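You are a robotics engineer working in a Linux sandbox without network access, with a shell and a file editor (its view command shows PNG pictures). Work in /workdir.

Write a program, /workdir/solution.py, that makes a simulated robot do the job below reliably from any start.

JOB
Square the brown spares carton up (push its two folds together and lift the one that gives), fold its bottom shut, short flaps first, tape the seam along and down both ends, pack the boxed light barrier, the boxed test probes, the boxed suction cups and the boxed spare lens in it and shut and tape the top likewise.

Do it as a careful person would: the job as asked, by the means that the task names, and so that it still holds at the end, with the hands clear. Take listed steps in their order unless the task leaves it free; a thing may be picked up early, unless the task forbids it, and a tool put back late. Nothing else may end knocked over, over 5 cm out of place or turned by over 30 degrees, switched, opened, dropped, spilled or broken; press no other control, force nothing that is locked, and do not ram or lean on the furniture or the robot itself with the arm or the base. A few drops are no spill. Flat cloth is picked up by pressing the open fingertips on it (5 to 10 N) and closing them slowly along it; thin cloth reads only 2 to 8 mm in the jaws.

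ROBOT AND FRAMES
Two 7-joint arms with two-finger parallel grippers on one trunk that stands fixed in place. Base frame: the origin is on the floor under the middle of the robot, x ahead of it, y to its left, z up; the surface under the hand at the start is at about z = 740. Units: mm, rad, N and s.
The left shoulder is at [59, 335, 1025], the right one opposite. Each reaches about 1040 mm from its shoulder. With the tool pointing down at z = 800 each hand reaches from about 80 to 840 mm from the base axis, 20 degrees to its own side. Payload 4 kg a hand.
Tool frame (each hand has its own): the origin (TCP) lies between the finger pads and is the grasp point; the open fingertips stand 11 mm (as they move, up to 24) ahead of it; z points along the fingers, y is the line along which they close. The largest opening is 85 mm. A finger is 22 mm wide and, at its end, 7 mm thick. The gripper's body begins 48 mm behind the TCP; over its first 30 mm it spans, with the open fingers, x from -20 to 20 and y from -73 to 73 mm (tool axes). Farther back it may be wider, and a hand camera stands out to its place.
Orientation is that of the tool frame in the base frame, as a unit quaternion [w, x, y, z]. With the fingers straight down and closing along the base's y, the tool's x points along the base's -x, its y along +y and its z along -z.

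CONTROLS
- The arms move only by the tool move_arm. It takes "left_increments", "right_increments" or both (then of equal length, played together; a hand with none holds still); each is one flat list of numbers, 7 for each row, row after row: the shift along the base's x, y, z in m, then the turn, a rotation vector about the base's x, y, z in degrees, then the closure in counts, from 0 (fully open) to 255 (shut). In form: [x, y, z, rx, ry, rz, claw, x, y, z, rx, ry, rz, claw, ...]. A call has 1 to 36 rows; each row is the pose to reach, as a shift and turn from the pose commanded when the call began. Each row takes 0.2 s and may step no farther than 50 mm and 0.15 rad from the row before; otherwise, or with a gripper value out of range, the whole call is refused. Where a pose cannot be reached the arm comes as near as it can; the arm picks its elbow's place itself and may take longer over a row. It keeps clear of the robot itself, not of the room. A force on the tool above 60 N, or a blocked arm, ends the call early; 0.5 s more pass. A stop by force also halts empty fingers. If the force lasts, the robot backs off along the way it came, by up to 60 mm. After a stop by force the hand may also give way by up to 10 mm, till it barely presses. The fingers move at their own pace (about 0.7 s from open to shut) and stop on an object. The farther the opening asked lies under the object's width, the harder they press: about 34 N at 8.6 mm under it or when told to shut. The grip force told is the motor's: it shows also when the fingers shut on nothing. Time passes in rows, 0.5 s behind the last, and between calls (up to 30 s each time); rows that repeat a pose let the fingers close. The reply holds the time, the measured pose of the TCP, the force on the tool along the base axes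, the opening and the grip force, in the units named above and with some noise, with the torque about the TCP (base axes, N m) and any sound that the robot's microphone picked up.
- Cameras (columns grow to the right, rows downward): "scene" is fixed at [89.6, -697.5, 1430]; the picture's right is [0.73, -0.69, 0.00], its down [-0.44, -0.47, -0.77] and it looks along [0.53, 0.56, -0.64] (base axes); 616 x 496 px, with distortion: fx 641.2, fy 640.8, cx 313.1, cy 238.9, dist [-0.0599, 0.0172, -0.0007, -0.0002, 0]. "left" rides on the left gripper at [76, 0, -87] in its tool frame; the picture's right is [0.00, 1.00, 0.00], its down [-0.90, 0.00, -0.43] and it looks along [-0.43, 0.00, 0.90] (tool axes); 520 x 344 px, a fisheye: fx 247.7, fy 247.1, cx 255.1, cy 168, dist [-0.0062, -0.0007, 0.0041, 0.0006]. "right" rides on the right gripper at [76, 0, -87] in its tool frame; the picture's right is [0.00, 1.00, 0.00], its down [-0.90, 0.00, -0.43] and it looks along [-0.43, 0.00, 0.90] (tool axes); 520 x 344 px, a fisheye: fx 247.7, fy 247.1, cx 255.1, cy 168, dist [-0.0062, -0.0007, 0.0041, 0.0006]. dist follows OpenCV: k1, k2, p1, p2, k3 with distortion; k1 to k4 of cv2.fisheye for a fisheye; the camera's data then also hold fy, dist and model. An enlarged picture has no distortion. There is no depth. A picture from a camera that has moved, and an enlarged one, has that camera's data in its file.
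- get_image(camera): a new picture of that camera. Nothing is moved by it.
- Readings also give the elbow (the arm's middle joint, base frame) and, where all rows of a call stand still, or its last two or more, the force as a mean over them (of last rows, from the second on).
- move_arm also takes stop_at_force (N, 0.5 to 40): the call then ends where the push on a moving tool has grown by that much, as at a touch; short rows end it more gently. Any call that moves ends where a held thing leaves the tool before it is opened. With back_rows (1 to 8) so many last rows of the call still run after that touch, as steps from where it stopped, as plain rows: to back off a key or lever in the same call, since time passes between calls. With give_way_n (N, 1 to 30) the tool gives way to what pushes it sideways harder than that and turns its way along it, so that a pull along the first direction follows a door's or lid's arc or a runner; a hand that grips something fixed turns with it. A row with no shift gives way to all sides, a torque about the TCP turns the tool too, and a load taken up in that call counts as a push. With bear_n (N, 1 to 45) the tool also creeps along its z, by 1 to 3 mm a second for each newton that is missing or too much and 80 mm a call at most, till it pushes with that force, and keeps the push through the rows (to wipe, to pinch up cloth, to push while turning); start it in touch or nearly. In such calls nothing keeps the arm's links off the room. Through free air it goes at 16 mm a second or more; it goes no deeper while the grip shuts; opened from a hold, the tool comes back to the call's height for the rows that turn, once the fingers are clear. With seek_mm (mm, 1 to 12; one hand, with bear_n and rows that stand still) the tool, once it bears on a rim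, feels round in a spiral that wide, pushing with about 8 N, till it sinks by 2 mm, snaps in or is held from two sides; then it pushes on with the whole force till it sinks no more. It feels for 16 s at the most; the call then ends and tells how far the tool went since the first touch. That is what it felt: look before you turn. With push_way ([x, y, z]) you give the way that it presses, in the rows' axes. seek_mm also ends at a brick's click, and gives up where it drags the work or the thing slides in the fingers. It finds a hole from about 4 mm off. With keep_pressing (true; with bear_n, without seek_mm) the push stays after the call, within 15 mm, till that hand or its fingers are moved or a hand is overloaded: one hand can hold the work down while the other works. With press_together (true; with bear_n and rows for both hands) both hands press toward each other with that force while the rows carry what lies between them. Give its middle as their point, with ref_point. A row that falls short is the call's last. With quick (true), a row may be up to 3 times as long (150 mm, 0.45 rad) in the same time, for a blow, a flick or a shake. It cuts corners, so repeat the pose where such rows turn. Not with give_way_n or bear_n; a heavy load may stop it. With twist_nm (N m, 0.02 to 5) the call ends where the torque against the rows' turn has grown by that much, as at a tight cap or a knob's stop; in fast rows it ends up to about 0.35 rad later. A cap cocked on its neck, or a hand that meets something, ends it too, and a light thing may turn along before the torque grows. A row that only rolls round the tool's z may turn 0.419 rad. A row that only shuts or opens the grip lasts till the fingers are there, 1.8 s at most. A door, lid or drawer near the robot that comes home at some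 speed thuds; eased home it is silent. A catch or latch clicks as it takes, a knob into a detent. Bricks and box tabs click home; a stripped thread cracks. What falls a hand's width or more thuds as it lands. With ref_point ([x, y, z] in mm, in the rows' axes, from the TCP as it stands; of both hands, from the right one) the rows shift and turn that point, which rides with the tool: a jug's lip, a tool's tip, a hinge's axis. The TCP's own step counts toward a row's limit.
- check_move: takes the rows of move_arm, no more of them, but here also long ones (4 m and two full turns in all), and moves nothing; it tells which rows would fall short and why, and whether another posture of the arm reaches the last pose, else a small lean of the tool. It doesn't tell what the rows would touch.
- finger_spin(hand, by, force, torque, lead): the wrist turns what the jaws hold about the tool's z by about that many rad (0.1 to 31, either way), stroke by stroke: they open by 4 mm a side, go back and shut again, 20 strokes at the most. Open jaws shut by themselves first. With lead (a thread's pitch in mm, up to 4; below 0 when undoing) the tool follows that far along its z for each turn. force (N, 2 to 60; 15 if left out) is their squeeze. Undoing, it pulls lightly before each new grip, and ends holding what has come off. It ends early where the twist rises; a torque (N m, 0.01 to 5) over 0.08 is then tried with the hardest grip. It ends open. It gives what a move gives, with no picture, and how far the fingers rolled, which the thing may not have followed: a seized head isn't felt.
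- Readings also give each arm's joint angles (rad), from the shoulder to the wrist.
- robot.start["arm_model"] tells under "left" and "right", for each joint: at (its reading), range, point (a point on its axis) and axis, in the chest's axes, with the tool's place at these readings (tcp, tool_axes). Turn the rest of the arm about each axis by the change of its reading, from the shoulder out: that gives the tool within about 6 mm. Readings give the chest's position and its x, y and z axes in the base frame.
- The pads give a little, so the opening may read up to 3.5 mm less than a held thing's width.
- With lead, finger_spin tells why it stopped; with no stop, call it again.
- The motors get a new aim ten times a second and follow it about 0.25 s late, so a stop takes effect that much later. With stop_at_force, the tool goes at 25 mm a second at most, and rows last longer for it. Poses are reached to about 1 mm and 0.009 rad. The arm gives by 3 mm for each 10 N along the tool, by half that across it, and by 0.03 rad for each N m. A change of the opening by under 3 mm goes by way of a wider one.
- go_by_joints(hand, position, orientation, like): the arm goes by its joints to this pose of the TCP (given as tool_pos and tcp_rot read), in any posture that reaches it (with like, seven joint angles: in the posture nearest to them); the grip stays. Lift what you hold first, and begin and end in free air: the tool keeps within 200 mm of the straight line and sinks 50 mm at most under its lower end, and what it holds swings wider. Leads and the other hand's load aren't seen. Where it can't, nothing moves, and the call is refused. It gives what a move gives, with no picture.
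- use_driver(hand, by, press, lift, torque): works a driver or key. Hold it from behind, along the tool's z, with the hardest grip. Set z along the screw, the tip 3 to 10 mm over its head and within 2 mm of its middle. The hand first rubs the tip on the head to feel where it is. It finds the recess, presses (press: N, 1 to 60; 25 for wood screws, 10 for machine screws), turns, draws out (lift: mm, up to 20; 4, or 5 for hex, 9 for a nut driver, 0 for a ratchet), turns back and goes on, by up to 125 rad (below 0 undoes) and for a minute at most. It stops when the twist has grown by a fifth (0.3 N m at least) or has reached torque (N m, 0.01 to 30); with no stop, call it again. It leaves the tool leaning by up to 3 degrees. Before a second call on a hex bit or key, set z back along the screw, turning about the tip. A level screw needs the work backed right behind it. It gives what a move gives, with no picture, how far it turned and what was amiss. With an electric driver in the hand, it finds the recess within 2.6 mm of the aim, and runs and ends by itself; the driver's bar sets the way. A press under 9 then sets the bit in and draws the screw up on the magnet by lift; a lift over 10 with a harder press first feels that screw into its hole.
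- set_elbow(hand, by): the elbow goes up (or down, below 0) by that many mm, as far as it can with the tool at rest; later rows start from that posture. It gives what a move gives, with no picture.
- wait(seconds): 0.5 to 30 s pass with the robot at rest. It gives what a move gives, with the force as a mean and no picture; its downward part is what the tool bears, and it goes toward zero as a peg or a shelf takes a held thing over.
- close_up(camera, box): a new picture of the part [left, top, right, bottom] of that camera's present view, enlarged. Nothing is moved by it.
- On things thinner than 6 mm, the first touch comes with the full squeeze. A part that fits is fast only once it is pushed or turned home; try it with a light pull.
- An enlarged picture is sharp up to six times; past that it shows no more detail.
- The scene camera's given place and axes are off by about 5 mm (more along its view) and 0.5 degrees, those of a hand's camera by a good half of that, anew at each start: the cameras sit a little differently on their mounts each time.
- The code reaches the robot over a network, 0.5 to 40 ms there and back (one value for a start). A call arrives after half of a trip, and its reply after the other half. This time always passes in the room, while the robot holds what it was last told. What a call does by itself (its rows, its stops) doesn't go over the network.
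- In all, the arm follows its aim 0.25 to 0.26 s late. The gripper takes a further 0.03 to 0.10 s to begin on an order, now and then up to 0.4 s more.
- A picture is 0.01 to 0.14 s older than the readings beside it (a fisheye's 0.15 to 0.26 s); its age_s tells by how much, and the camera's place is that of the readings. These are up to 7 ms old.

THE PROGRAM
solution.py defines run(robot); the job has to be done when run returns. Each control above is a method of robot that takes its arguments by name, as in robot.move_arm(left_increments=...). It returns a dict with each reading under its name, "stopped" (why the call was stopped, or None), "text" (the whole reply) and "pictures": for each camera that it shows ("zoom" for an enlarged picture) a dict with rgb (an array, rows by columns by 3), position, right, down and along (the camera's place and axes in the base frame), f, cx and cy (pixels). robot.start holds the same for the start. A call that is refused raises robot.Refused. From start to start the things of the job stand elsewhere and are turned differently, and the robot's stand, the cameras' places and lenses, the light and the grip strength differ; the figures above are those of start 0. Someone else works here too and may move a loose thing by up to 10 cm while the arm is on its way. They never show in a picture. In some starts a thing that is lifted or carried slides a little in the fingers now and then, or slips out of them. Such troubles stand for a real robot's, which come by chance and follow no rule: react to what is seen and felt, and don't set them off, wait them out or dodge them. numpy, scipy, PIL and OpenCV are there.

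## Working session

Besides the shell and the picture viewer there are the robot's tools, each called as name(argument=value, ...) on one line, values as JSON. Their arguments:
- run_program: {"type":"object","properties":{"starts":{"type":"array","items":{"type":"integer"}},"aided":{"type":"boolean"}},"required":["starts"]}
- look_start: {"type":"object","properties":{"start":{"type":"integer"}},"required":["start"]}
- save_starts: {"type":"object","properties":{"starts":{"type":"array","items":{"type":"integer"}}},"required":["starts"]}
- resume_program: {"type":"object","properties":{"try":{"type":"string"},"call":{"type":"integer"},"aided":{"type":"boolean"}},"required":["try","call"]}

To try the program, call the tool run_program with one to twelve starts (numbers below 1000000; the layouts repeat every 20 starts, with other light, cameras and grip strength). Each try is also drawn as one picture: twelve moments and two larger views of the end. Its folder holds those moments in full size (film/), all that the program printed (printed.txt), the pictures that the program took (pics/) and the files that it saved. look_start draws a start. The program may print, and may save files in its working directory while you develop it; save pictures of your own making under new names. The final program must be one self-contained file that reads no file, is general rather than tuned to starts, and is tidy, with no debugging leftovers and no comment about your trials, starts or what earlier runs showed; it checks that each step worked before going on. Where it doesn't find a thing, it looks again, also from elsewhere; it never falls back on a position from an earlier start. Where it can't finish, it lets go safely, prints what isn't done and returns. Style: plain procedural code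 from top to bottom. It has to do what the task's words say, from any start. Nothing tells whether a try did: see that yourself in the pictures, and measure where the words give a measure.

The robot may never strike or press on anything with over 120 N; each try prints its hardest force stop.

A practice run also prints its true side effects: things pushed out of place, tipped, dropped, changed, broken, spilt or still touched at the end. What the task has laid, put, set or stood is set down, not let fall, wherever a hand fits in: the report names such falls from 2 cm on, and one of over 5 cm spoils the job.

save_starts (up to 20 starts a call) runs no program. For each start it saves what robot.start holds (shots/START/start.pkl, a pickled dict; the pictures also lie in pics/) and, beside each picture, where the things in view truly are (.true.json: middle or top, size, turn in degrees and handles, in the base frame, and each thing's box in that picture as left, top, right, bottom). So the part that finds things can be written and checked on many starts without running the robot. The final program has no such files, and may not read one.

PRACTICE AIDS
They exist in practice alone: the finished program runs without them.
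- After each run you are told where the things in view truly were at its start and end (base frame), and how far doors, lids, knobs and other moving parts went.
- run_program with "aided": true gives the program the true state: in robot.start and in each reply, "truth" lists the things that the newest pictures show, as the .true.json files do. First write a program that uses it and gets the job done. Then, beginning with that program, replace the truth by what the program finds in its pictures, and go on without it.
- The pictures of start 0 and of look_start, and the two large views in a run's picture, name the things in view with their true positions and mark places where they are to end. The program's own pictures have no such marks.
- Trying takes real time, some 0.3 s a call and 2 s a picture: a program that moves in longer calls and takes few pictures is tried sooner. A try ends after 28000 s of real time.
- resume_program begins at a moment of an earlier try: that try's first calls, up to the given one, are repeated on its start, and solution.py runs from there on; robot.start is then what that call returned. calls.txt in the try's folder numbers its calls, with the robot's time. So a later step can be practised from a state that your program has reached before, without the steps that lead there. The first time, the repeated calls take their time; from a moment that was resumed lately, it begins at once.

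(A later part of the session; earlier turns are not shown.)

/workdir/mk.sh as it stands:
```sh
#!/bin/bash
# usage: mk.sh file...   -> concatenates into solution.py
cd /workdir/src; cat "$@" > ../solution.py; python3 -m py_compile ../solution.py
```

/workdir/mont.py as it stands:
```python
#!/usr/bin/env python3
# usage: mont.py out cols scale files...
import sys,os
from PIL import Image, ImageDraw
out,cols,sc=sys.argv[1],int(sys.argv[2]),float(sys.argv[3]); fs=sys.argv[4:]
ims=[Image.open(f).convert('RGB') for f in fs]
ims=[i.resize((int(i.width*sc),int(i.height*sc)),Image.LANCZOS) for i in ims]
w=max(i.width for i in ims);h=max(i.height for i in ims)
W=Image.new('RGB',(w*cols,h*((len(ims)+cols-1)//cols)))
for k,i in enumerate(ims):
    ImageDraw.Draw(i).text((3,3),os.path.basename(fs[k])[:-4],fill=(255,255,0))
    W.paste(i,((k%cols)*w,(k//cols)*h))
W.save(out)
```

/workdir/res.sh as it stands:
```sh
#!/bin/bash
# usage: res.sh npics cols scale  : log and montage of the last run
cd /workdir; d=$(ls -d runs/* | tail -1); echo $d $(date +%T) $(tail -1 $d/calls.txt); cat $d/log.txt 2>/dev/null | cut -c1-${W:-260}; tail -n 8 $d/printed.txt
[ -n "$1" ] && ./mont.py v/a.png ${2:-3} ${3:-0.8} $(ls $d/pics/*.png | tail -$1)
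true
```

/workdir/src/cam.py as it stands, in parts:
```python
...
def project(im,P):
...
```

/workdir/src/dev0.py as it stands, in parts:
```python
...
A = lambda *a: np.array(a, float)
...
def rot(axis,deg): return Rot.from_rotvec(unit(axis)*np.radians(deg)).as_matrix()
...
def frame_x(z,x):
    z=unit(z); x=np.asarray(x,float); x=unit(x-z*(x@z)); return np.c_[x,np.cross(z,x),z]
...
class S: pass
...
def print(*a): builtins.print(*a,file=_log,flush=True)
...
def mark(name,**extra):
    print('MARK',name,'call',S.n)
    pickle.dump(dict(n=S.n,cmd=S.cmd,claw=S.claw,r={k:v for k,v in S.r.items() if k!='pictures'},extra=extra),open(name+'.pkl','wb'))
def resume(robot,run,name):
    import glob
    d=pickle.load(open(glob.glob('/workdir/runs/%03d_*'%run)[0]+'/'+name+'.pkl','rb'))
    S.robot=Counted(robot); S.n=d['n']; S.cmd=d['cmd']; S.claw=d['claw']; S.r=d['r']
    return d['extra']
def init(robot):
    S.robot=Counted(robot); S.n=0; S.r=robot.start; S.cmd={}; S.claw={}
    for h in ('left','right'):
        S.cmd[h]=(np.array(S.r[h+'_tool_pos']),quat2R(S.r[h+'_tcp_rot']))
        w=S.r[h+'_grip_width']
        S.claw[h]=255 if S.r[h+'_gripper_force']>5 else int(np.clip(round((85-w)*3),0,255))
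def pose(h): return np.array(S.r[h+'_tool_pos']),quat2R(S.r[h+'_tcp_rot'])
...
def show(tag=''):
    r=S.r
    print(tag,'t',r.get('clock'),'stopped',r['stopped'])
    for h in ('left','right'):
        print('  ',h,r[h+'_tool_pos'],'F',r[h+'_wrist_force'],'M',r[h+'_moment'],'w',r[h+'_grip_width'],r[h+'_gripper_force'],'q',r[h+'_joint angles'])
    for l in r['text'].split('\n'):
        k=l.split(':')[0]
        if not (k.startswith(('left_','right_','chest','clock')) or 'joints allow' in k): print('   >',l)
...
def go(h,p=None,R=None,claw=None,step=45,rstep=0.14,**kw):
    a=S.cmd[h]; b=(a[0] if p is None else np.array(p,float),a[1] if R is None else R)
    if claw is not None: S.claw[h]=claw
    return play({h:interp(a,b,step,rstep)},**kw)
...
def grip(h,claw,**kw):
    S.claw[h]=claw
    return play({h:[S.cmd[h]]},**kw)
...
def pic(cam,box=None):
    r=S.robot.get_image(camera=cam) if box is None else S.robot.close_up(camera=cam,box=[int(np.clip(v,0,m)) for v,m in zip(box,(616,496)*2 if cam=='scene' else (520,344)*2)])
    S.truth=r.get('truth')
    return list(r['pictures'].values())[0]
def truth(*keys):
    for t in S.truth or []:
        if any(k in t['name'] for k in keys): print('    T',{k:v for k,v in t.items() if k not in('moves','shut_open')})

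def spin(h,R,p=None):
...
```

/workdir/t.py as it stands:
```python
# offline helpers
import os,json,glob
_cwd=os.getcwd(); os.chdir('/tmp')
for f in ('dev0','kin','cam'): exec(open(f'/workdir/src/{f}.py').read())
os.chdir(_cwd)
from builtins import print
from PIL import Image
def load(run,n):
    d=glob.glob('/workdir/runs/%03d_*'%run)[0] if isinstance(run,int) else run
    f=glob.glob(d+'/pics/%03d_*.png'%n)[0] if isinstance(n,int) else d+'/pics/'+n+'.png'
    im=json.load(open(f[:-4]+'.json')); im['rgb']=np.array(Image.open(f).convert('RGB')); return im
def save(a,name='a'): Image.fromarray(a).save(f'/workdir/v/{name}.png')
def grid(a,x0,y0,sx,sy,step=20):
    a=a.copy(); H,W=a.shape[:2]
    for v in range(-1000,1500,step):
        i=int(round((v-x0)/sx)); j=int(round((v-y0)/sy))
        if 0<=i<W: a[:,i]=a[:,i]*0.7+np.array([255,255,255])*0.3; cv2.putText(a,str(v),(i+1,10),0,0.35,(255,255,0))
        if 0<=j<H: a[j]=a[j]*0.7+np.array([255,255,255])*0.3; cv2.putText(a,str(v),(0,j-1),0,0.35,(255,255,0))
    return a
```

View /workdir/v/a.png

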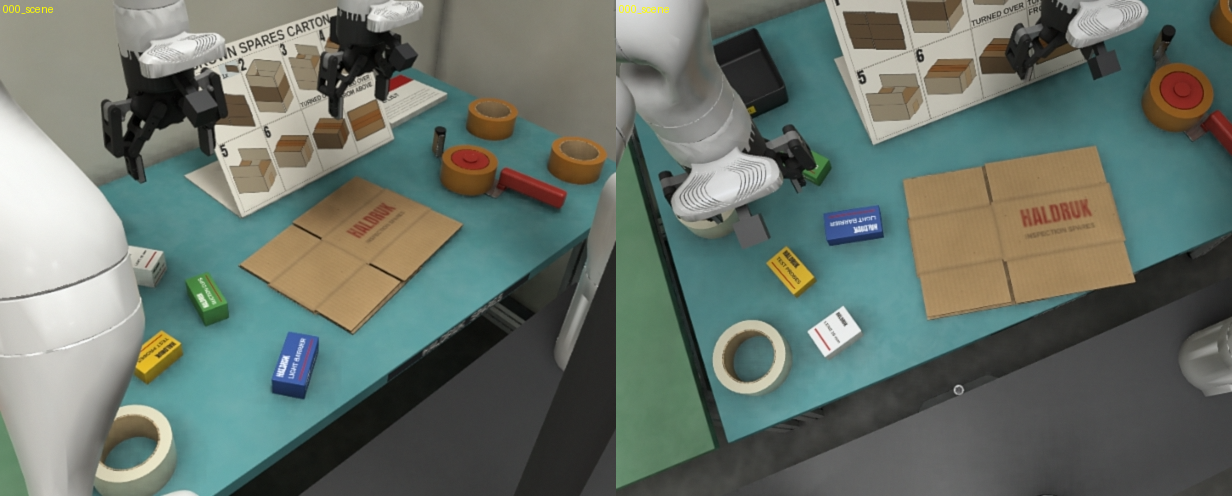

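```bash
cd /workdir; python3 - <<'E'
import json,glob,pickle
for s in (4,):
    for f in glob.glob(f'shots/{s}/pics/*.true.json'):
        d=json.load(open(f)); print(d.keys())
        for t in d['things']:
            if 'carton' not in t['name'] and 'boxed' not in t['name']: print(t)
    st=pickle.load(open(f'shots/{s}/start.pkl','rb')); print({k:v for k,v in st.items() if 'joint' in k or 'pos' in k})
E
cat > src/g1.py <<'E'
GAM=42
def gunG(xg=-55,gam=GAM,dz=2):
    g=np.radians(gam); return A(xg,-17,dz),frame_x(A(np.sin(g),0,-np.cos(g)),A(np.cos(g),0,np.sin(g)))
ROLLER=A(141.5,-50.5,0); BLADE=A(130,-25.5,0)
def gunR(travel,al):
    R=np.c_[-Z,-travel,np.cross(Z,travel)]
    return rot(R[:,2],-al)@R
def tool(roller,Rg,G=None):
    p,R=G or gunG(); return roller+Rg@(p-ROLLER),Rg@R
def run(robot):
    init(robot)
    g=A(439,-566,769); Rg=rot(Z,10); r0=g+Rg@ROLLER
    p,R=tool(r0,Rg)
    go('left',[400,250,1100])
    S.claw['right']=100
    spin('right',R,p+Z*150); show(); pic('right')
    go('right',p+Z*20); go('right',p,step=10); pic('right'); show()
    grip('right',255); show(); S.loose=False
    go('right',p+Z*60,step=10); S.r=S.robot.wait(seconds=1); show(); pic('right'); pic('scene',[380,80,600,260]); mark('held')
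    go('right',p+Z*260)
    go('right',*tool(A(520,-480,830),gunR(-X,0))); S.r=S.robot.wait(seconds=1); show(); pic('right'); pic('scene'); mark('up')
E
python3 - <<'E'
exec(open('/workdir/t.py').read()); exec(open('/workdir/src/g1.py').read())
print(gunR(-X,30).round(2)); print(tool(A(520,-480,830),gunR(-X,0)))
E
./mk.sh dev0.py kin.py cam.py g1.py
```

```text
dict_keys(['time_s', 'things'])
{'name': 'leaflet', 'centre': [764.0, -337.0, 873.0], 'size': [420.0, 193.0, 265.0], 'yaw': -87.0, 'tilt': 0, 'foot_top_z': [740.0, 1005.0], 'box': [184, 8, 394, 218]}
{'name': 'cream tape roll', 'centre': [330.0, 260.0, 764.0], 'size': [108.0, 108.0, 48.0], 'yaw': -90.0, 'tilt': 0, 'foot_top_z': [740.0, 788.0], 'box': [93, 405, 178, 501]}
dict_keys(['time_s', 'things'])
{'name': 'leaflet', 'centre': [764.0, -337.0, 873.0], 'size': [420.0, 193.0, 265.0], 'yaw': -87.0, 'tilt': 0, 'foot_top_z': [740.0, 1005.0], 'box': [63, 199, 339, 385]}
{'name': 'cream tape roll', 'centre': [330.0, 260.0, 764.0], 'size': [108.0, 108.0, 48.0], 'yaw': -90.0, 'tilt': 0, 'foot_top_z': [740.0, 788.0], 'box': [468, 13, 531, 99]}
dict_keys(['time_s', 'things'])
{'name': 'leaflet', 'centre': [764.0, -337.0, 873.0], 'size': [420.0, 193.0, 265.0], 'yaw': -87.0, 'tilt': 0, 'foot_top_z': [740.0, 1005.0], 'box': [-16, 191, 189, 367]}
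{'name': 'cream tape roll', 'centre': [330.0, 260.0, 764.0], 'size': [108.0, 108.0, 48.0], 'yaw': -90.0, 'tilt': 0, 'foot_top_z': [740.0, 788.0], 'box': [327, -4, 412, 77]}
{'left_tool_pos': [452.4, 81.1, 1060.7], 'left_joint angles': [0.344, 0.398, -0.339, 1.335, 0.131, 1.429, 2.466], 'right_tool_pos': [482.7, -250.0, 1013.2], 'right_joint angles': [-0.429, 0.475, -0.935, 1.557, 0.391, 1.309, 2.587], 'chest position': [-0.0, 0.2, 1024.8]}
[[-0.5  0.9  0. ]
 [ 0.   0.  -1. ]
 [-0.9 -0.5  0. ]]
(array([ 553.5, -482. , 1026.5]), array([[ 0. , -1. ,  0. ],
       [-0.7,  0. ,  0.7],
       [-0.7,  0. , -0.7]]))
```

run_program(starts=[4], aided=true)

```text
start 4: the program ran to its end; ended at 22 s after 17 calls; force stops 0; side effects: sp gun is still touched; picture: runs/014_start4/film.png
truly, at the start (base frame, mm): brown spares carton middle [453.0, -171.0, 742.0], turned -79.0 degrees; boxed light barrier middle [315.0, 10.0, 756.0], turned -53.0 degrees; brown spares carton inside top [409.0, -180.0, 813.0], turned -79.0 degrees; boxed test probes middle [457.0, 158.0, 753.0], turned 103.0 degrees; boxed suction cups middle [507.0, 37.0, 757.0], turned -11.0 degrees; boxed spare lens middle [637.0, 83.0, 760.0], turned -53.0 degrees; brown spares carton back wall middle [479.0, -309.0, 751.0], turned to 178.0 degrees (shut 90.0, open 0.0); brown spares carton back top flap middle [564.0, -292.0, 751.0], turned to 0.0 degrees (shut 90.0, open 0.0); brown spares carton back bottom flap middle [394.0, -325.0, 751.0], turned to 0.0 degrees (shut 90.0, open 0.0); brown spares carton left wall middle [447.0, -142.0, 748.0], turned to 2.0 degrees (shut 90.0, open 0.0); brown spares carton front top flap middle [537.0, -155.0, 742.0], turned to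 0.0 degrees (shut 90.0, open 0.0); brown spares carton left top flap middle [528.0, -126.0, 748.0], turned to 0.0 degrees (shut 90.0, open 0.0); brown spares carton front bottom flap middle [368.0, -188.0, 742.0], turned to 0.0 degrees (shut 90.0, open 0.0); brown spares carton left bottom flap middle [366.0, -157.0, 748.0], turned to 0.0 degrees (shut 90.0, open 0.0); leaflet middle [764.0, -337.0, 873.0], turned -87.0 degrees; cream tape roll middle [330.0, 260.0, 764.0], turned -90.0 degrees
truly, at the end (base frame, mm): brown spares carton middle [453.0, -171.0, 742.0], turned -79.0 degrees; boxed light barrier middle [315.0, 10.0, 756.0], turned -53.0 degrees; brown spares carton inside top [409.0, -180.0, 813.0], turned -79.0 degrees; boxed test probes middle [457.0, 158.0, 753.0], turned 103.0 degrees; boxed suction cups middle [507.0, 37.0, 757.0], turned -11.0 degrees; boxed spare lens middle [637.0, 83.0, 760.0], turned -53.0 degrees; red tape gun middle [570.0, -479.0, 971.0], turned 103.0 degrees; leaflet middle [764.0, -337.0, 873.0], turned -87.0 degrees; brown spares carton right wall middle [485.0, -338.0, 744.0], turned to 2.0 degrees (shut 90.0, open 0.0); brown spares carton back wall middle [479.0, -309.0, 751.0], turned to 178.0 degrees (shut 90.0, open 0.0); brown spares carton back top flap middle [564.0, -292.0, 751.0], turned to 0.0 degrees (shut 90.0, open 0.0); brown spares carton right bottom flap middle [404.0, -354.0, 744.0], turned to -0.0 degrees (shut 90.0, open 0.0); cream tape roll middle [330.0, 260.0, 764.0], turned -90.0 degrees; brown spares carton back bottom flap middle [394.0, -325.0, 751.0], turned to 0.0 degrees (shut 90.0, open 0.0); brown tape roll middle [580.0, -760.0, 764.0], turned -90.0 degrees; cream tape roll middle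 [600.0, 250.0, 764.0], turned -90.0 degrees
truly, parts that move: brown spares carton back wall turns from 90 (shut) to 0 (open) degrees: 178 at the start, 178 to 178 on the way, 178 at the end; brown spares carton back top flap turns from 90 (shut) to 0 (open) degrees: 0 at the start, 0 to 0 on the way, 0 at the end; brown spares carton back bottom flap turns from 90 (shut) to 0 (open) degrees: 0 at the start, 0 to 0 on the way, 0 at the end; brown spares carton left wall turns from 90 (shut) to 0 (open) degrees: 2 at the start, 2 to 2 on the way, 2 at the end; brown spares carton front top flap turns from 90 (shut) to 0 (open) degrees: 0 at the start, 0 to 0 on the way, 0 at the end; brown spares carton left top flap turns from 90 (shut) to 0 (open) degrees: 0 at the start, 0 to 0 on the way, 0 at the end; brown spares carton front bottom flap turns from 90 (shut) to 0 (open) degrees: 0 at the start, 0 to 0 on the way, 0 at the end; brown spares carton left bottom flap turns from 90 (shut) to 0 (open) degrees: 0 at the start, 0 to 0 on the way, 0 at the end
```

```bash
cd /workdir; ./res.sh 6 3 1
```

```text
runs/014_start4 03:37:57 17 21.6 s get_image
 t 7.9 stopped None
   left [398.8, 249.7, 1100.9] F [-0.5, -0.8, 0.0] M [0.04, -0.02, 0.0] w 85.3 0.0 q [-0.01, 0.094, -0.265, 1.587, 0.024, 1.464, 2.885]
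   right [387.8, -591.6, 921.3] F [0.5, -0.1, -0.2] M [-0.03, -0.01, 0.0] w 52.0 0.1 q [-0.763, 0.401, 0.539, 2.218, -1.271, 0.993, 2.414]
 t 10.1 stopped None
   left [398.8, 249.9, 1100.8] F [0.6, 0.2, 0.2] M [0.01, -0.01, 0.0] w 85.3 0.0 q [-0.01, 0.094, -0.265, 1.587, 0.024, 1.464, 2.885]
   right [387.3, -591.8, 770.7] F [-1.0, 0.2, -0.1] M [0.0, 0.02, 0.02] w 52.0 0.0 q [-0.871, 0.848, 0.424, 2.29, -1.726, 1.033, 3.005]
 t 11.3 stopped None
   left [398.8, 249.8, 1100.9] F [0.1, -0.4, -0.4] M [0.01, -0.03, 0.03] w 85.3 0.1 q [-0.01, 0.094, -0.265, 1.587, 0.024, 1.464, 2.885]
   right [387.6, -591.7, 771.1] F [0.1, 0.0, 0.5] M [-0.15, -0.13, -0.08] w 22.0 27.4 q [-0.869, 0.848, 0.424, 2.29, -1.726, 1.033, 3.004]
 t 14.5 stopped None
   left [398.8, 249.8, 1100.9] F [-0.2, 0.6, -0.3] M [-0.02, 0.02, -0.01] w 85.3 0.0 q [-0.01, 0.094, -0.265, 1.587, 0.024, 1.464, 2.885]
   right [388.1, -591.7, 830.5] F [0.3, 0.5, -4.4] M [-0.15, 0.31, -0.01] w 22.0 28.2 q [-0.836, 0.66, 0.466, 2.285, -1.55, 0.988, 2.782]
MARK held call 12
 t 21.6 stopped None
   left [398.9, 249.8, 1100.8] F [-1.1, -0.6, 0.6] M [0.01, -0.03, 0.02] w 85.3 0.1 q [-0.01, 0.094, -0.265, 1.587, 0.024, 1.464, 2.885]
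   right [553.0, -481.9, 1026.4] F [-0.3, 0.9, -3.8] M [-0.06, 0.09, 0.01] w 22.0 27.3 q [-0.494, 0.867, 0.412, 0.948, -0.897, 1.997, -0.81]
MARK up call 17
```

View /workdir/v/a.png

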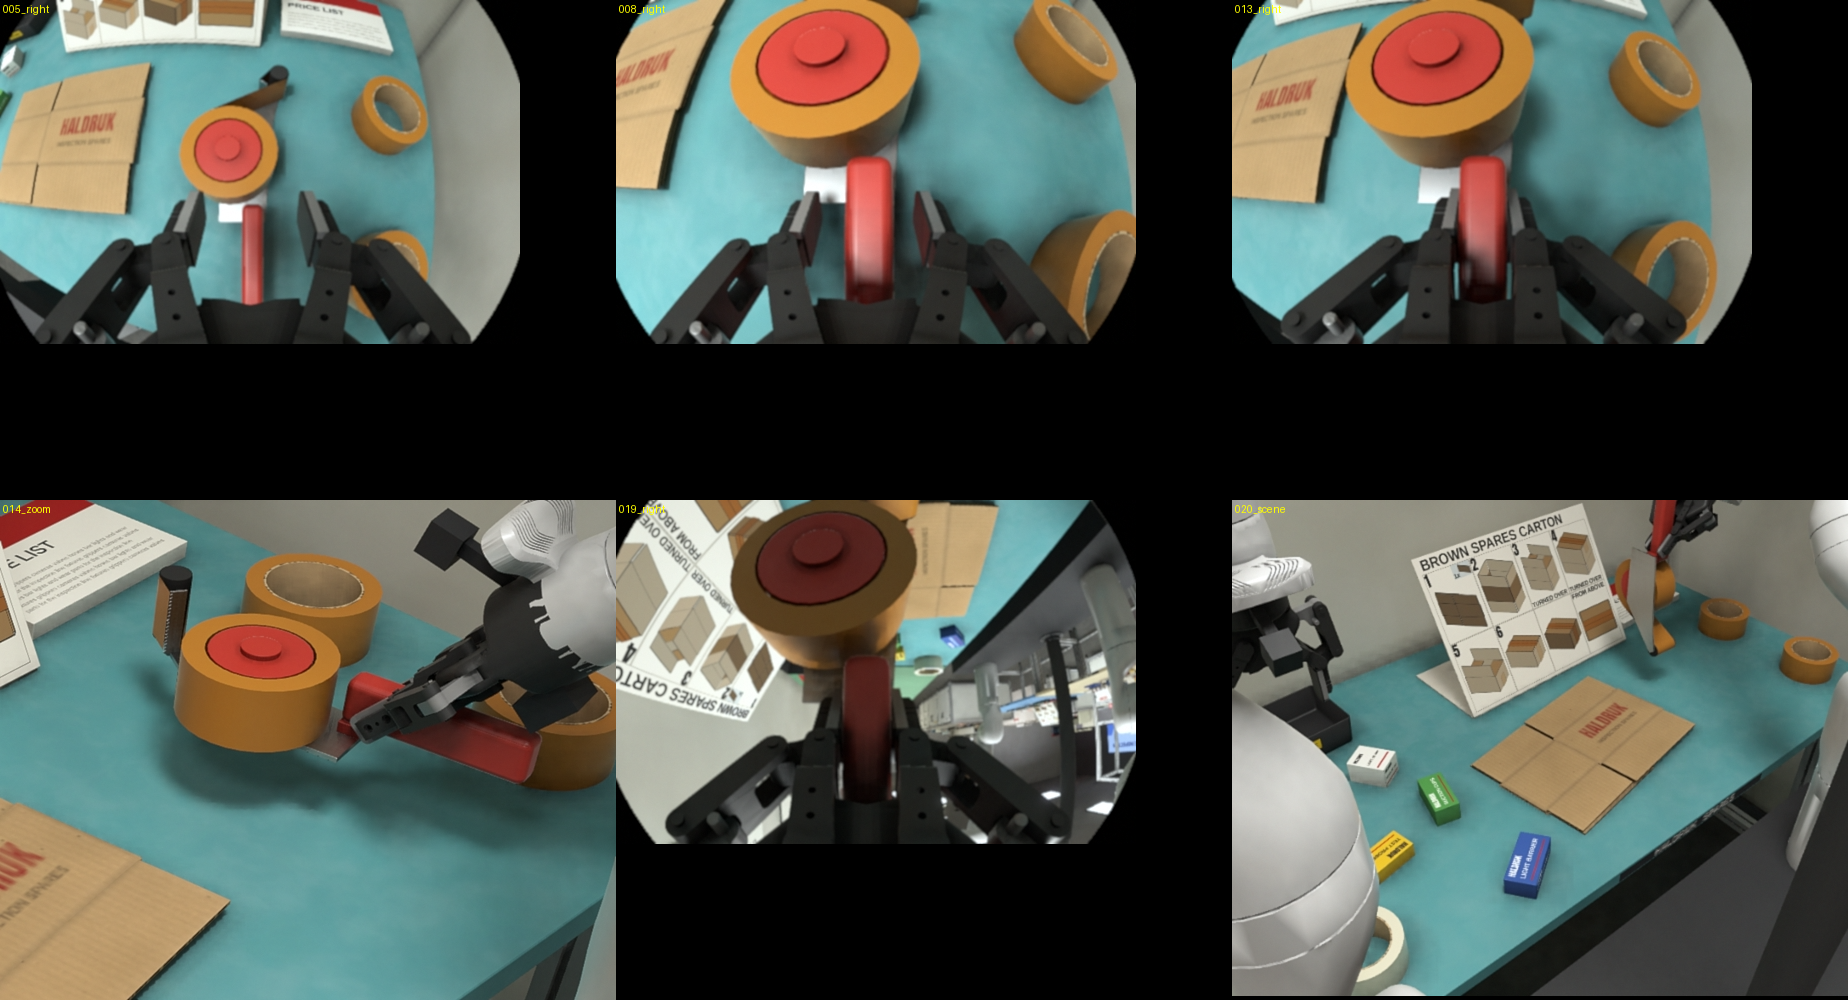

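```bash
cd /workdir; sed -n 1,9p src/g1.py > src/gun.py; cat > src/g2.py <<'E'
def run(robot):
    resume(robot,14,'up'); S.loose=False
    cam=pic('scene')
    def z(P,h=55):
        uv=project(cam,P); pic('scene',[*(uv-h),*(uv+h)]); truth('tape gun','strip','tape ')
    def T(x,zz,al): return tool(A(x,-500,zz),gunR(-X,al))
    go('right',*T(470,775,0))
    go('right',*T(470,735,0),stop_at_force=4); show('touch'); z(A(470,-500,770))
    z0=pose('right')[0][2]-T(470,0,0)[0][2]; print('z0',z0)
    go('right',*T(440,z0-1.5,0),step=8); show(); z(A(450,-500,770))
    go('right',*T(370,z0-1.5,0),step=8); S.r=S.robot.wait(seconds=0.5); show(); z(A(420,-500,770)); mark('laid')
    go('right',*T(355,z0+25,0),step=8); show(); z(A(400,-500,770))
    for al in (20,40,55):
        go('right',*T(355,z0+25,al),step=8); show(al); z(A(400,-500,770))
    go('right',*T(330,z0+45,55),step=8); show(); z(A(400,-500,770))
E
./mk.sh dev0.py kin.py cam.py gun.py g2.py
```

```text
(no output)
```

resume_program(try="runs/014_start4", call=17, aided=true)

```text
start 4: the program ran to its end; ended at 38 s after 19 calls; force stops 0; side effects: sp gun is still touched; picture: runs/015_start4/film.png
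truly, at the start (base frame, mm): brown spares carton middle [453.0, -171.0, 742.0], turned -79.0 degrees; boxed light barrier middle [315.0, 10.0, 756.0], turned -53.0 degrees; brown spares carton inside top [409.0, -180.0, 813.0], turned -79.0 degrees; boxed test probes middle [457.0, 158.0, 753.0], turned 103.0 degrees; boxed suction cups middle [507.0, 37.0, 757.0], turned -11.0 degrees; boxed spare lens middle [637.0, 83.0, 760.0], turned -53.0 degrees; brown spares carton back wall middle [479.0, -309.0, 751.0], turned to 178.0 degrees (shut 90.0, open 0.0); brown spares carton back top flap middle [564.0, -292.0, 751.0], turned to 0.0 degrees (shut 90.0, open 0.0); brown spares carton back bottom flap middle [394.0, -325.0, 751.0], turned to 0.0 degrees (shut 90.0, open 0.0); brown spares carton left wall middle [447.0, -142.0, 748.0], turned to 2.0 degrees (shut 90.0, open 0.0); brown spares carton front top flap middle [537.0, -155.0, 742.0], turned to 0.0 degrees (shut 90.0, open 0.0); brown spares carton left top flap middle [528.0, -126.0, 748.0], turned to 0.0 degrees (shut 90.0, open 0.0); brown spares carton front bottom flap middle [368.0, -188.0, 742.0], turned to 0.0 degrees (shut 90.0, open 0.0); brown spares carton left bottom flap middle [366.0, -157.0, 748.0], turned to 0.0 degrees (shut 90.0, open 0.0); leaflet middle [764.0, -337.0, 873.0], turned -87.0 degrees; cream tape roll middle [330.0, 260.0, 764.0], turned -90.0 degrees
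truly, at the end (base frame, mm): brown spares carton middle [453.0, -171.0, 742.0], turned -79.0 degrees; boxed light barrier middle [315.0, 10.0, 756.0], turned -53.0 degrees; brown spares carton inside top [409.0, -180.0, 813.0], turned -79.0 degrees; boxed test probes middle [457.0, 158.0, 753.0], turned 103.0 degrees; boxed suction cups middle [507.0, 37.0, 757.0], turned -11.0 degrees; boxed spare lens middle [637.0, 83.0, 760.0], turned -53.0 degrees; red tape gun middle [450.0, -499.0, 883.0], turned 178.0 degrees; brown spares carton right wall middle [485.0, -338.0, 744.0], turned to 2.0 degrees (shut 90.0, open 0.0); brown spares carton back bottom flap middle [394.0, -325.0, 751.0], turned to 0.0 degrees (shut 90.0, open 0.0); brown spares carton back wall middle [479.0, -309.0, 751.0], turned to 178.0 degrees (shut 90.0, open 0.0); brown spares carton right top flap middle [566.0, -323.0, 744.0], turned to -0.0 degrees (shut 90.0, open 0.0); brown spares carton back top flap middle [564.0, -292.0, 751.0], turned to 0.0 degrees (shut 90.0, open 0.0); brown tape roll middle [360.0, -760.0, 764.0], turned -90.0 degrees; brown tape roll middle [580.0, -760.0, 764.0], turned -90.0 degrees; cream tape roll middle [330.0, 260.0, 764.0], turned -90.0 degrees; leaflet middle [764.0, -337.0, 873.0], turned -87.0 degrees
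truly, parts that move: brown spares carton back wall turns from 90 (shut) to 0 (open) degrees: 178 at the start, 178 to 178 on the way, 178 at the end; brown spares carton back top flap turns from 90 (shut) to 0 (open) degrees: 0 at the start, 0 to 0 on the way, 0 at the end; brown spares carton back bottom flap turns from 90 (shut) to 0 (open) degrees: 0 at the start, 0 to 0 on the way, 0 at the end; brown spares carton left wall turns from 90 (shut) to 0 (open) degrees: 2 at the start, 2 to 2 on the way, 2 at the end; brown spares carton front top flap turns from 90 (shut) to 0 (open) degrees: 0 at the start, 0 to 0 on the way, 0 at the end; brown spares carton left top flap turns from 90 (shut) to 0 (open) degrees: 0 at the start, 0 to 0 on the way, 0 at the end; brown spares carton front bottom flap turns from 90 (shut) to 0 (open) degrees: 0 at the start, 0 to 0 on the way, 0 at the end; brown spares carton left bottom flap turns from 90 (shut) to 0 (open) degrees: 0 at the start, 0 to 0 on the way, 0 at the end
```

```bash
cd /workdir; ./res.sh 8 4 0.8 | grep -v '   left\|tape roll'
```

```text
runs/015_start4 03:40:12 36 37.8 s close_up
touch t 24.7 stopped stopped in row 1 (right hand): the force on the tool changed by as much as was asked; the commanded pose now lies on the row's line, as far along as the tool got
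   right [502.6, -501.5, 949.2] F [0.1, 0.2, -3.0] M [-0.06, 0.14, 0.01] w 22.2 27.4 q [-0.571, 0.871, 0.347, 1.197, -0.768, 1.82, -0.59]
   > stopped in row 1 (right hand): the force on the tool changed by as much as was asked; the commanded pose now lies on the row's line, as far along as the tool got
    T {'name': 'red tape gun', 'centre': [520.0, -499.0, 893.0], 'size': [307.0, 125.0, 58.0], 'yaw': 109.0, 'tilt': 91, 'foot_top_z': [739.0, 1048.0], 'handles': [[503.0, -500.0, 987.0]]}
z0 752.7
 t 26.0 stopped None
   right [474.5, -502.2, 949.4] F [0.8, -0.3, 1.5] M [-0.04, 0.17, 0.01] w 22.2 27.9 q [-0.588, 0.827, 0.354, 1.293, -0.735, 1.794, -0.527]
    T {'name': 'red tape gun', 'centre': [492.0, -499.0, 893.0], 'size': [307.0, 125.0, 58.0], 'yaw': 108.0, 'tilt': 91, 'foot_top_z': [739.0, 1048.0], 'handles': [[475.0, -501.0, 987.0]]}
 t 29.4 stopped None
   right [404.8, -502.2, 949.0] F [-0.2, -0.7, 2.3] M [-0.07, 0.15, -0.01] w 22.2 28.2 q [-0.642, 0.735, 0.377, 1.496, -0.649, 1.74, -0.387]
    T {'name': 'red tape gun', 'centre': [422.0, -499.0, 893.0], 'size': [307.0, 125.0, 58.0], 'yaw': 114.0, 'tilt': 91, 'foot_top_z': [739.0, 1048.0], 'handles': [[405.0, -501.0, 987.0]]}
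MARK laid call 26
 t 30.8 stopped None
   right [389.1, -502.5, 974.6] F [1.2, 0.7, -4.0] M [-0.01, 0.08, 0.01] w 22.2 27.9 q [-0.658, 0.679, 0.386, 1.511, -0.623, 1.78, -0.389]
    T {'name': 'red tape gun', 'centre': [406.0, -500.0, 919.0], 'size': [307.0, 125.0, 58.0], 'yaw': 104.0, 'tilt': 91, 'foot_top_z': [765.0, 1073.0], 'handles': [[389.0, -501.0, 1013.0]]}
20 t 33.1 stopped None
   right [454.9, -502.2, 950.8] F [-0.1, 0.4, -3.8] M [-0.02, -0.03, 0.03] w 22.2 27.9 q [-0.532, 0.925, 0.4, 1.127, -0.639, 1.993, -0.794]
    T {'name': 'red tape gun', 'centre': [452.0, -499.0, 893.0], 'size': [307.0, 125.0, 58.0], 'yaw': 178.0, 'tilt': 91, 'foot_top_z': [727.0, 1059.0], 'handles': [[468.0, -501.0, 986.0]]}
   ! right hand out of reach, approached as far as the arm can: row 7 (row 7: joint 6 at its end (1 is at the shoulder); short by 5.0 mm and 0.017 rad)
40 t 35.5 stopped None
   right [492.9, -501.7, 920.3] F [0.7, -0.1, -3.3] M [0.01, -0.09, 0.0] w 22.2 28.3 q [-0.789, 1.208, -0.529, 0.745, -0.117, 2.056, -1.487]
   > right hand out of reach, approached as far as the arm can: row 7 (row 7: joint 6 at its end (1 is at the shoulder); short by 5.0 mm and 0.017 rad)
    T {'name': 'red tape gun', 'centre': [476.0, -499.0, 864.0], 'size': [307.0, 125.0, 58.0], 'yaw': 178.0, 'tilt': 91, 'foot_top_z': [702.0, 1027.0], 'handles': [[514.0, -501.0, 951.0]]}
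   ! right hand out of reach, approached as far as the arm can: row 1 (row 1: joint 6 at its end (1 is at the shoulder); short by 6.0 mm and 0.035 rad)
55 t 36.2 stopped None
   right [493.1, -501.9, 918.3] F [-0.2, 0.1, -4.4] M [-0.01, -0.16, -0.01] w 22.2 27.8 q [-0.838, 1.251, -0.735, 0.74, 0.023, 2.049, -1.583]
   > right hand out of reach, approached as far as the arm can: row 1 (row 1: joint 6 at its end (1 is at the shoulder); short by 6.0 mm and 0.035 rad)
    T {'name': 'red tape gun', 'centre': [475.0, -499.0, 863.0], 'size': [307.0, 125.0, 58.0], 'yaw': 178.0, 'tilt': 91, 'foot_top_z': [701.0, 1025.0], 'handles': [[515.0, -501.0, 949.0]]}
 t 37.8 stopped None
   right [467.7, -502.1, 938.9] F [0.1, 0.3, -5.1] M [-0.01, -0.15, 0.01] w 22.2 28.1 q [-0.895, 1.178, -0.737, 0.86, 0.007, 2.019, -1.578]
    T {'name': 'red tape gun', 'centre': [450.0, -499.0, 883.0], 'size': [307.0, 125.0, 58.0], 'yaw': 178.0, 'tilt': 91, 'foot_top_z': [721.0, 1045.0], 'handles': [[490.0, -501.0, 970.0]]}
```

View /workdir/v/a.png

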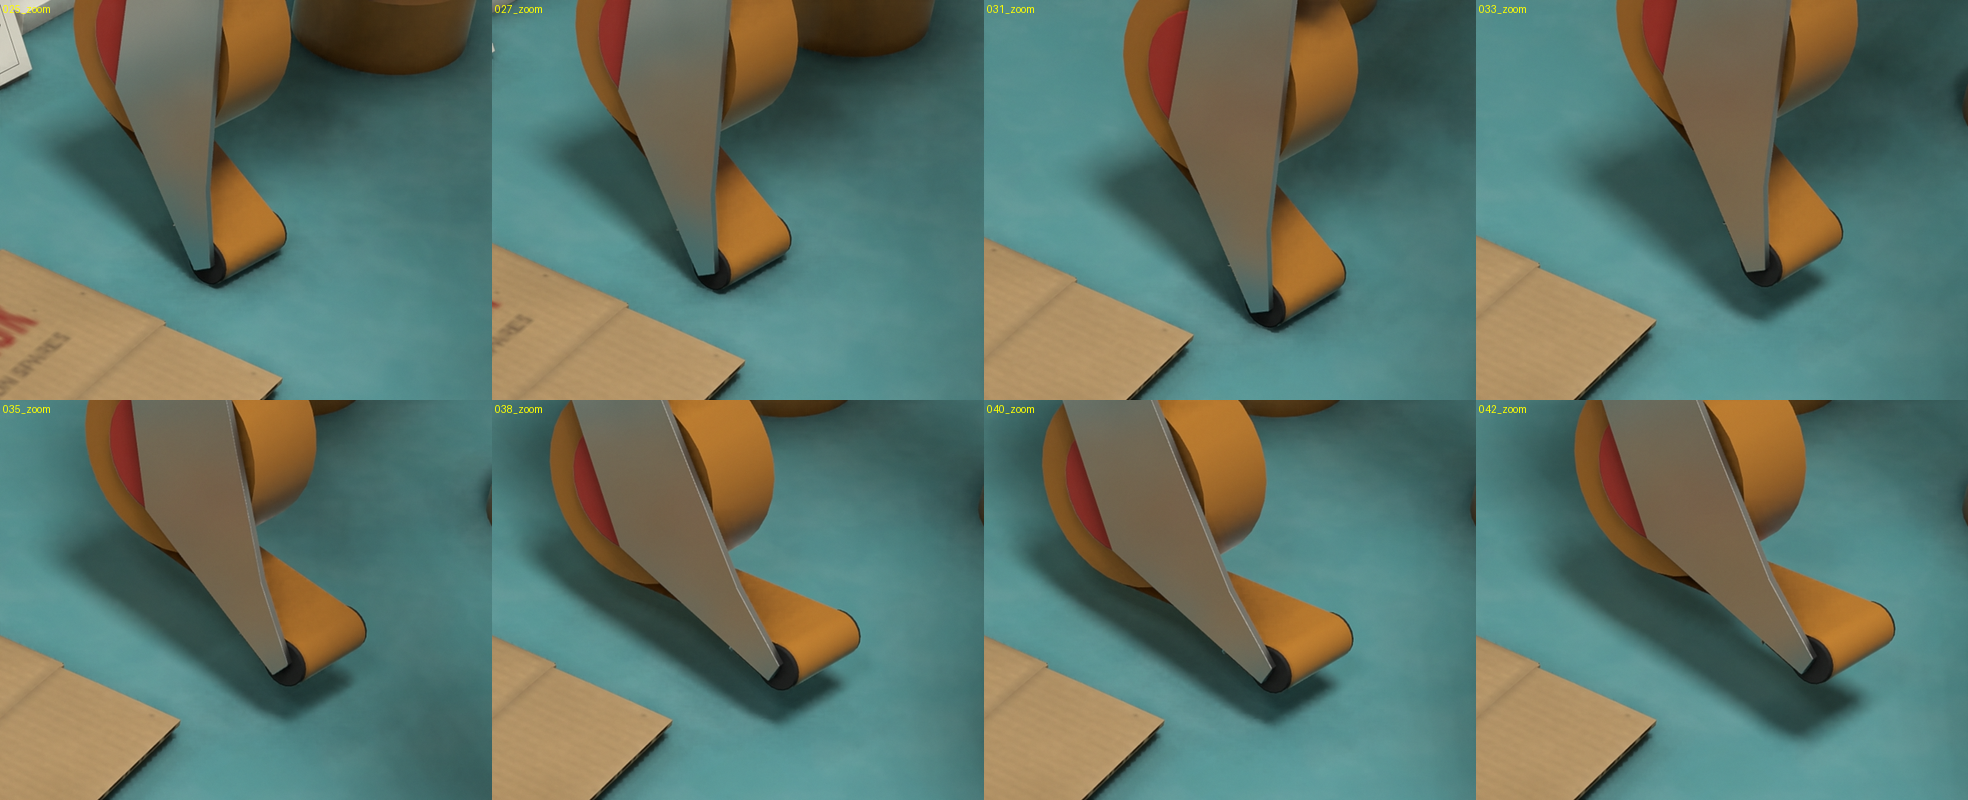

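```bash
cd /workdir; cat > src/g2.py <<'E'
def run(robot):
    resume(robot,14,'up'); S.loose=False
    cam=pic('scene')
    def z(P,h=55):
        uv=project(cam,P); pic('scene',[*(uv-h),*(uv+h)]); truth('tape gun','strip')
    y=-300
    def T(x,zz,al): return tool(A(x,y,zz),gunR(-X,al))
    go('right',*T(490,800,0))
    go('right',*T(490,735,0),stop_at_force=5); show('touch'); z(A(490,y,770))
    z0=pose('right')[0][2]-T(470,0,0)[0][2]; print('z0',z0)
    go('right',*T(460,z0-2,0),step=8); show(); z(A(470,y,770))
    go('right',*T(400,z0-2,0),step=8); S.r=S.robot.wait(seconds=0.5); show(); z(A(440,y,770)); mark('laid')
    go('right',*T(385,z0+25,0),step=8); show(); z(A(420,y,770))
    for al in (20,40):
        go('right',*T(385,z0+25,al),step=8); show(al); z(A(420,y,770))
    go('right',*T(350,z0+65,40),step=8); show(); z(A(420,y,770))
    go('right',*T(300,z0+100,40),step=8); show(); z(A(400,y,770),90)
E
./mk.sh dev0.py kin.py cam.py gun.py g2.py
```

```text
(no output)
```

resume_program(try="runs/014_start4", call=17, aided=true)

```text
start 4: the program ran to its end; ended at 41 s after 19 calls; force stops 0; side effects: sp gun is still touched; picture: runs/016_start4/film.png
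truly, at the start (base frame, mm): brown spares carton middle [453.0, -171.0, 742.0], turned -79.0 degrees; boxed light barrier middle [315.0, 10.0, 756.0], turned -53.0 degrees; brown spares carton inside top [409.0, -180.0, 813.0], turned -79.0 degrees; boxed test probes middle [457.0, 158.0, 753.0], turned 103.0 degrees; boxed suction cups middle [507.0, 37.0, 757.0], turned -11.0 degrees; boxed spare lens middle [637.0, 83.0, 760.0], turned -53.0 degrees; brown spares carton back wall middle [479.0, -309.0, 751.0], turned to 178.0 degrees (shut 90.0, open 0.0); brown spares carton back top flap middle [564.0, -292.0, 751.0], turned to 0.0 degrees (shut 90.0, open 0.0); brown spares carton back bottom flap middle [394.0, -325.0, 751.0], turned to 0.0 degrees (shut 90.0, open 0.0); brown spares carton left wall middle [447.0, -142.0, 748.0], turned to 2.0 degrees (shut 90.0, open 0.0); brown spares carton front top flap middle [537.0, -155.0, 742.0], turned to 0.0 degrees (shut 90.0, open 0.0); brown spares carton left top flap middle [528.0, -126.0, 748.0], turned to 0.0 degrees (shut 90.0, open 0.0); brown spares carton front bottom flap middle [368.0, -188.0, 742.0], turned to 0.0 degrees (shut 90.0, open 0.0); brown spares carton left bottom flap middle [366.0, -157.0, 748.0], turned to 0.0 degrees (shut 90.0, open 0.0); leaflet middle [764.0, -337.0, 873.0], turned -87.0 degrees; cream tape roll middle [330.0, 260.0, 764.0], turned -90.0 degrees
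truly, at the end (base frame, mm): brown spares carton middle [453.0, -171.0, 742.0], turned -79.0 degrees; boxed light barrier middle [315.0, 10.0, 756.0], turned -53.0 degrees; brown spares carton inside top [409.0, -180.0, 813.0], turned -79.0 degrees; boxed test probes middle [457.0, 158.0, 753.0], turned 103.0 degrees; boxed suction cups middle [507.0, 37.0, 757.0], turned -11.0 degrees; boxed spare lens middle [637.0, 83.0, 760.0], turned -53.0 degrees; red tape gun middle [431.0, -299.0, 939.0], turned 178.0 degrees; brown spares carton back wall middle [479.0, -309.0, 751.0], turned to 178.0 degrees (shut 90.0, open 0.0); brown spares carton back bottom flap middle [394.0, -325.0, 750.0], turned to 0.4 degrees (shut 90.0, open 0.0); brown spares carton back top flap middle [564.0, -292.0, 751.0], turned to 0.0 degrees (shut 90.0, open 0.0); brown spares carton front bottom flap middle [368.0, -188.0, 742.0], turned to 0.0 degrees (shut 90.0, open 0.0); brown spares carton left wall middle [447.0, -142.0, 748.0], turned to 2.0 degrees (shut 90.0, open 0.0); brown spares carton left bottom flap middle [366.0, -157.0, 748.0], turned to 0.0 degrees (shut 90.0, open 0.0); brown spares carton front top flap middle [537.0, -155.0, 742.0], turned to -0.0 degrees (shut 90.0, open 0.0); brown spares carton left top flap middle [528.0, -126.0, 748.0], turned to 0.0 degrees (shut 90.0, open 0.0); cream tape roll middle [330.0, 260.0, 764.0], turned -90.0 degrees
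truly, parts that move: brown spares carton back wall turns from 90 (shut) to 0 (open) degrees: 178 at the start, 178 to 178 on the way, 178 at the end; brown spares carton back top flap turns from 90 (shut) to 0 (open) degrees: 0 at the start, 0 to 0 on the way, 0 at the end; brown spares carton back bottom flap turns from 90 (shut) to 0 (open) degrees: 0 at the start, 0 to 0.4 on the way, 0.4 at the end; brown spares carton left wall turns from 90 (shut) to 0 (open) degrees: 2 at the start, 2 to 2 on the way, 2 at the end; brown spares carton front top flap turns from 90 (shut) to 0 (open) degrees: 0 at the start, 0 to 0 on the way, -0 at the end; brown spares carton left top flap turns from 90 (shut) to 0 (open) degrees: 0 at the start, 0 to 0 on the way, 0 at the end; brown spares carton front bottom flap turns from 90 (shut) to 0 (open) degrees: 0 at the start, 0 to 0 on the way, 0 at the end; brown spares carton left bottom flap turns from 90 (shut) to 0 (open) degrees: 0 at the start, 0 to 0 on the way, 0 at the end
```

```bash
cd /workdir; ./res.sh 8 4 0.8 | grep -v '   left\|tape roll'
```

```text
runs/016_start4 03:41:52 36 40.5 s close_up
touch t 25.8 stopped stopped in row 2 (right hand): the force on the tool changed by as much as was asked; the commanded pose now lies on the row's line, as far along as the tool got
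   right [522.7, -302.4, 960.5] F [0.0, 0.2, -2.4] M [-0.02, 0.15, 0.01] w 22.2 27.4 q [-0.237, 0.661, 0.286, 1.58, -0.881, 1.508, -0.73]
   > stopped in row 2 (right hand): the force on the tool changed by as much as was asked; the commanded pose now lies on the row's line, as far along as the tool got
    T {'name': 'red tape gun', 'centre': [540.0, -299.0, 905.0], 'size': [307.0, 125.0, 58.0], 'yaw': 106.0, 'tilt': 91, 'foot_top_z': [750.0, 1059.0], 'handles': [[523.0, -301.0, 998.0]]}
z0 764.0
 t 27.2 stopped None
   right [493.6, -301.7, 960.6] F [0.9, -0.5, 2.9] M [0.12, 0.18, 0.0] w 22.2 27.9 q [-0.251, 0.613, 0.29, 1.684, -0.867, 1.482, -0.674]
    T {'name': 'red tape gun', 'centre': [511.0, -299.0, 905.0], 'size': [307.0, 125.0, 58.0], 'yaw': 99.0, 'tilt': 91, 'foot_top_z': [750.0, 1059.0], 'handles': [[494.0, -301.0, 998.0]]}
 t 30.4 stopped None
   right [434.7, -301.4, 960.4] F [-0.3, -0.9, 3.8] M [0.09, 0.22, -0.02] w 22.2 28.2 q [-0.283, 0.52, 0.304, 1.866, -0.826, 1.44, -0.581]
    T {'name': 'red tape gun', 'centre': [452.0, -298.0, 905.0], 'size': [307.0, 125.0, 58.0], 'yaw': 103.0, 'tilt': 91, 'foot_top_z': [750.0, 1059.0], 'handles': [[435.0, -300.0, 998.0]]}
MARK laid call 26
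 t 31.7 stopped None
   right [419.2, -301.8, 985.6] F [1.3, 0.8, -3.9] M [-0.02, 0.09, 0.02] w 22.2 27.9 q [-0.288, 0.449, 0.314, 1.881, -0.794, 1.478, -0.611]
    T {'name': 'red tape gun', 'centre': [436.0, -299.0, 930.0], 'size': [307.0, 125.0, 58.0], 'yaw': 99.0, 'tilt': 91, 'foot_top_z': [776.0, 1084.0], 'handles': [[419.0, -301.0, 1024.0]]}
20 t 34.1 stopped None
   right [484.4, -301.3, 962.7] F [0.1, 0.2, -3.6] M [-0.03, -0.03, 0.04] w 22.2 27.9 q [-0.209, 0.73, 0.309, 1.482, -0.773, 1.707, -1.009]
    T {'name': 'red tape gun', 'centre': [482.0, -298.0, 904.0], 'size': [307.0, 125.0, 58.0], 'yaw': 177.0, 'tilt': 91, 'foot_top_z': [738.0, 1071.0], 'handles': [[497.0, -300.0, 998.0]]}
40 t 36.4 stopped None
   right [537.7, -301.3, 917.6] F [0.8, -0.1, -3.5] M [0.02, -0.12, 0.01] w 22.2 28.3 q [-0.237, 1.066, 0.202, 1.021, -0.764, 1.951, -1.421]
    T {'name': 'red tape gun', 'centre': [515.0, -298.0, 864.0], 'size': [307.0, 125.0, 58.0], 'yaw': 178.0, 'tilt': 91, 'foot_top_z': [706.0, 1022.0], 'handles': [[562.0, -300.0, 946.0]]}
 t 38.4 stopped None
   right [503.1, -302.0, 958.6] F [-0.4, 0.0, -4.3] M [-0.02, -0.19, -0.03] w 22.2 27.8 q [-0.278, 0.932, 0.133, 1.169, -0.693, 1.922, -1.419]
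    T {'name': 'red tape gun', 'centre': [481.0, -299.0, 905.0], 'size': [307.0, 125.0, 58.0], 'yaw': 178.0, 'tilt': 91, 'foot_top_z': [747.0, 1063.0], 'handles': [[527.0, -301.0, 987.0]]}
 t 40.5 stopped None
   right [453.3, -302.2, 993.3] F [0.3, -0.8, -3.7] M [0.0, -0.12, -0.02] w 22.2 27.4 q [-0.293, 0.789, 0.14, 1.356, -0.651, 1.902, -1.367]
    T {'name': 'red tape gun', 'centre': [431.0, -299.0, 939.0], 'size': [307.0, 125.0, 58.0], 'yaw': 178.0, 'tilt': 91, 'foot_top_z': [781.0, 1097.0], 'handles': [[478.0, -301.0, 1022.0]]}
```

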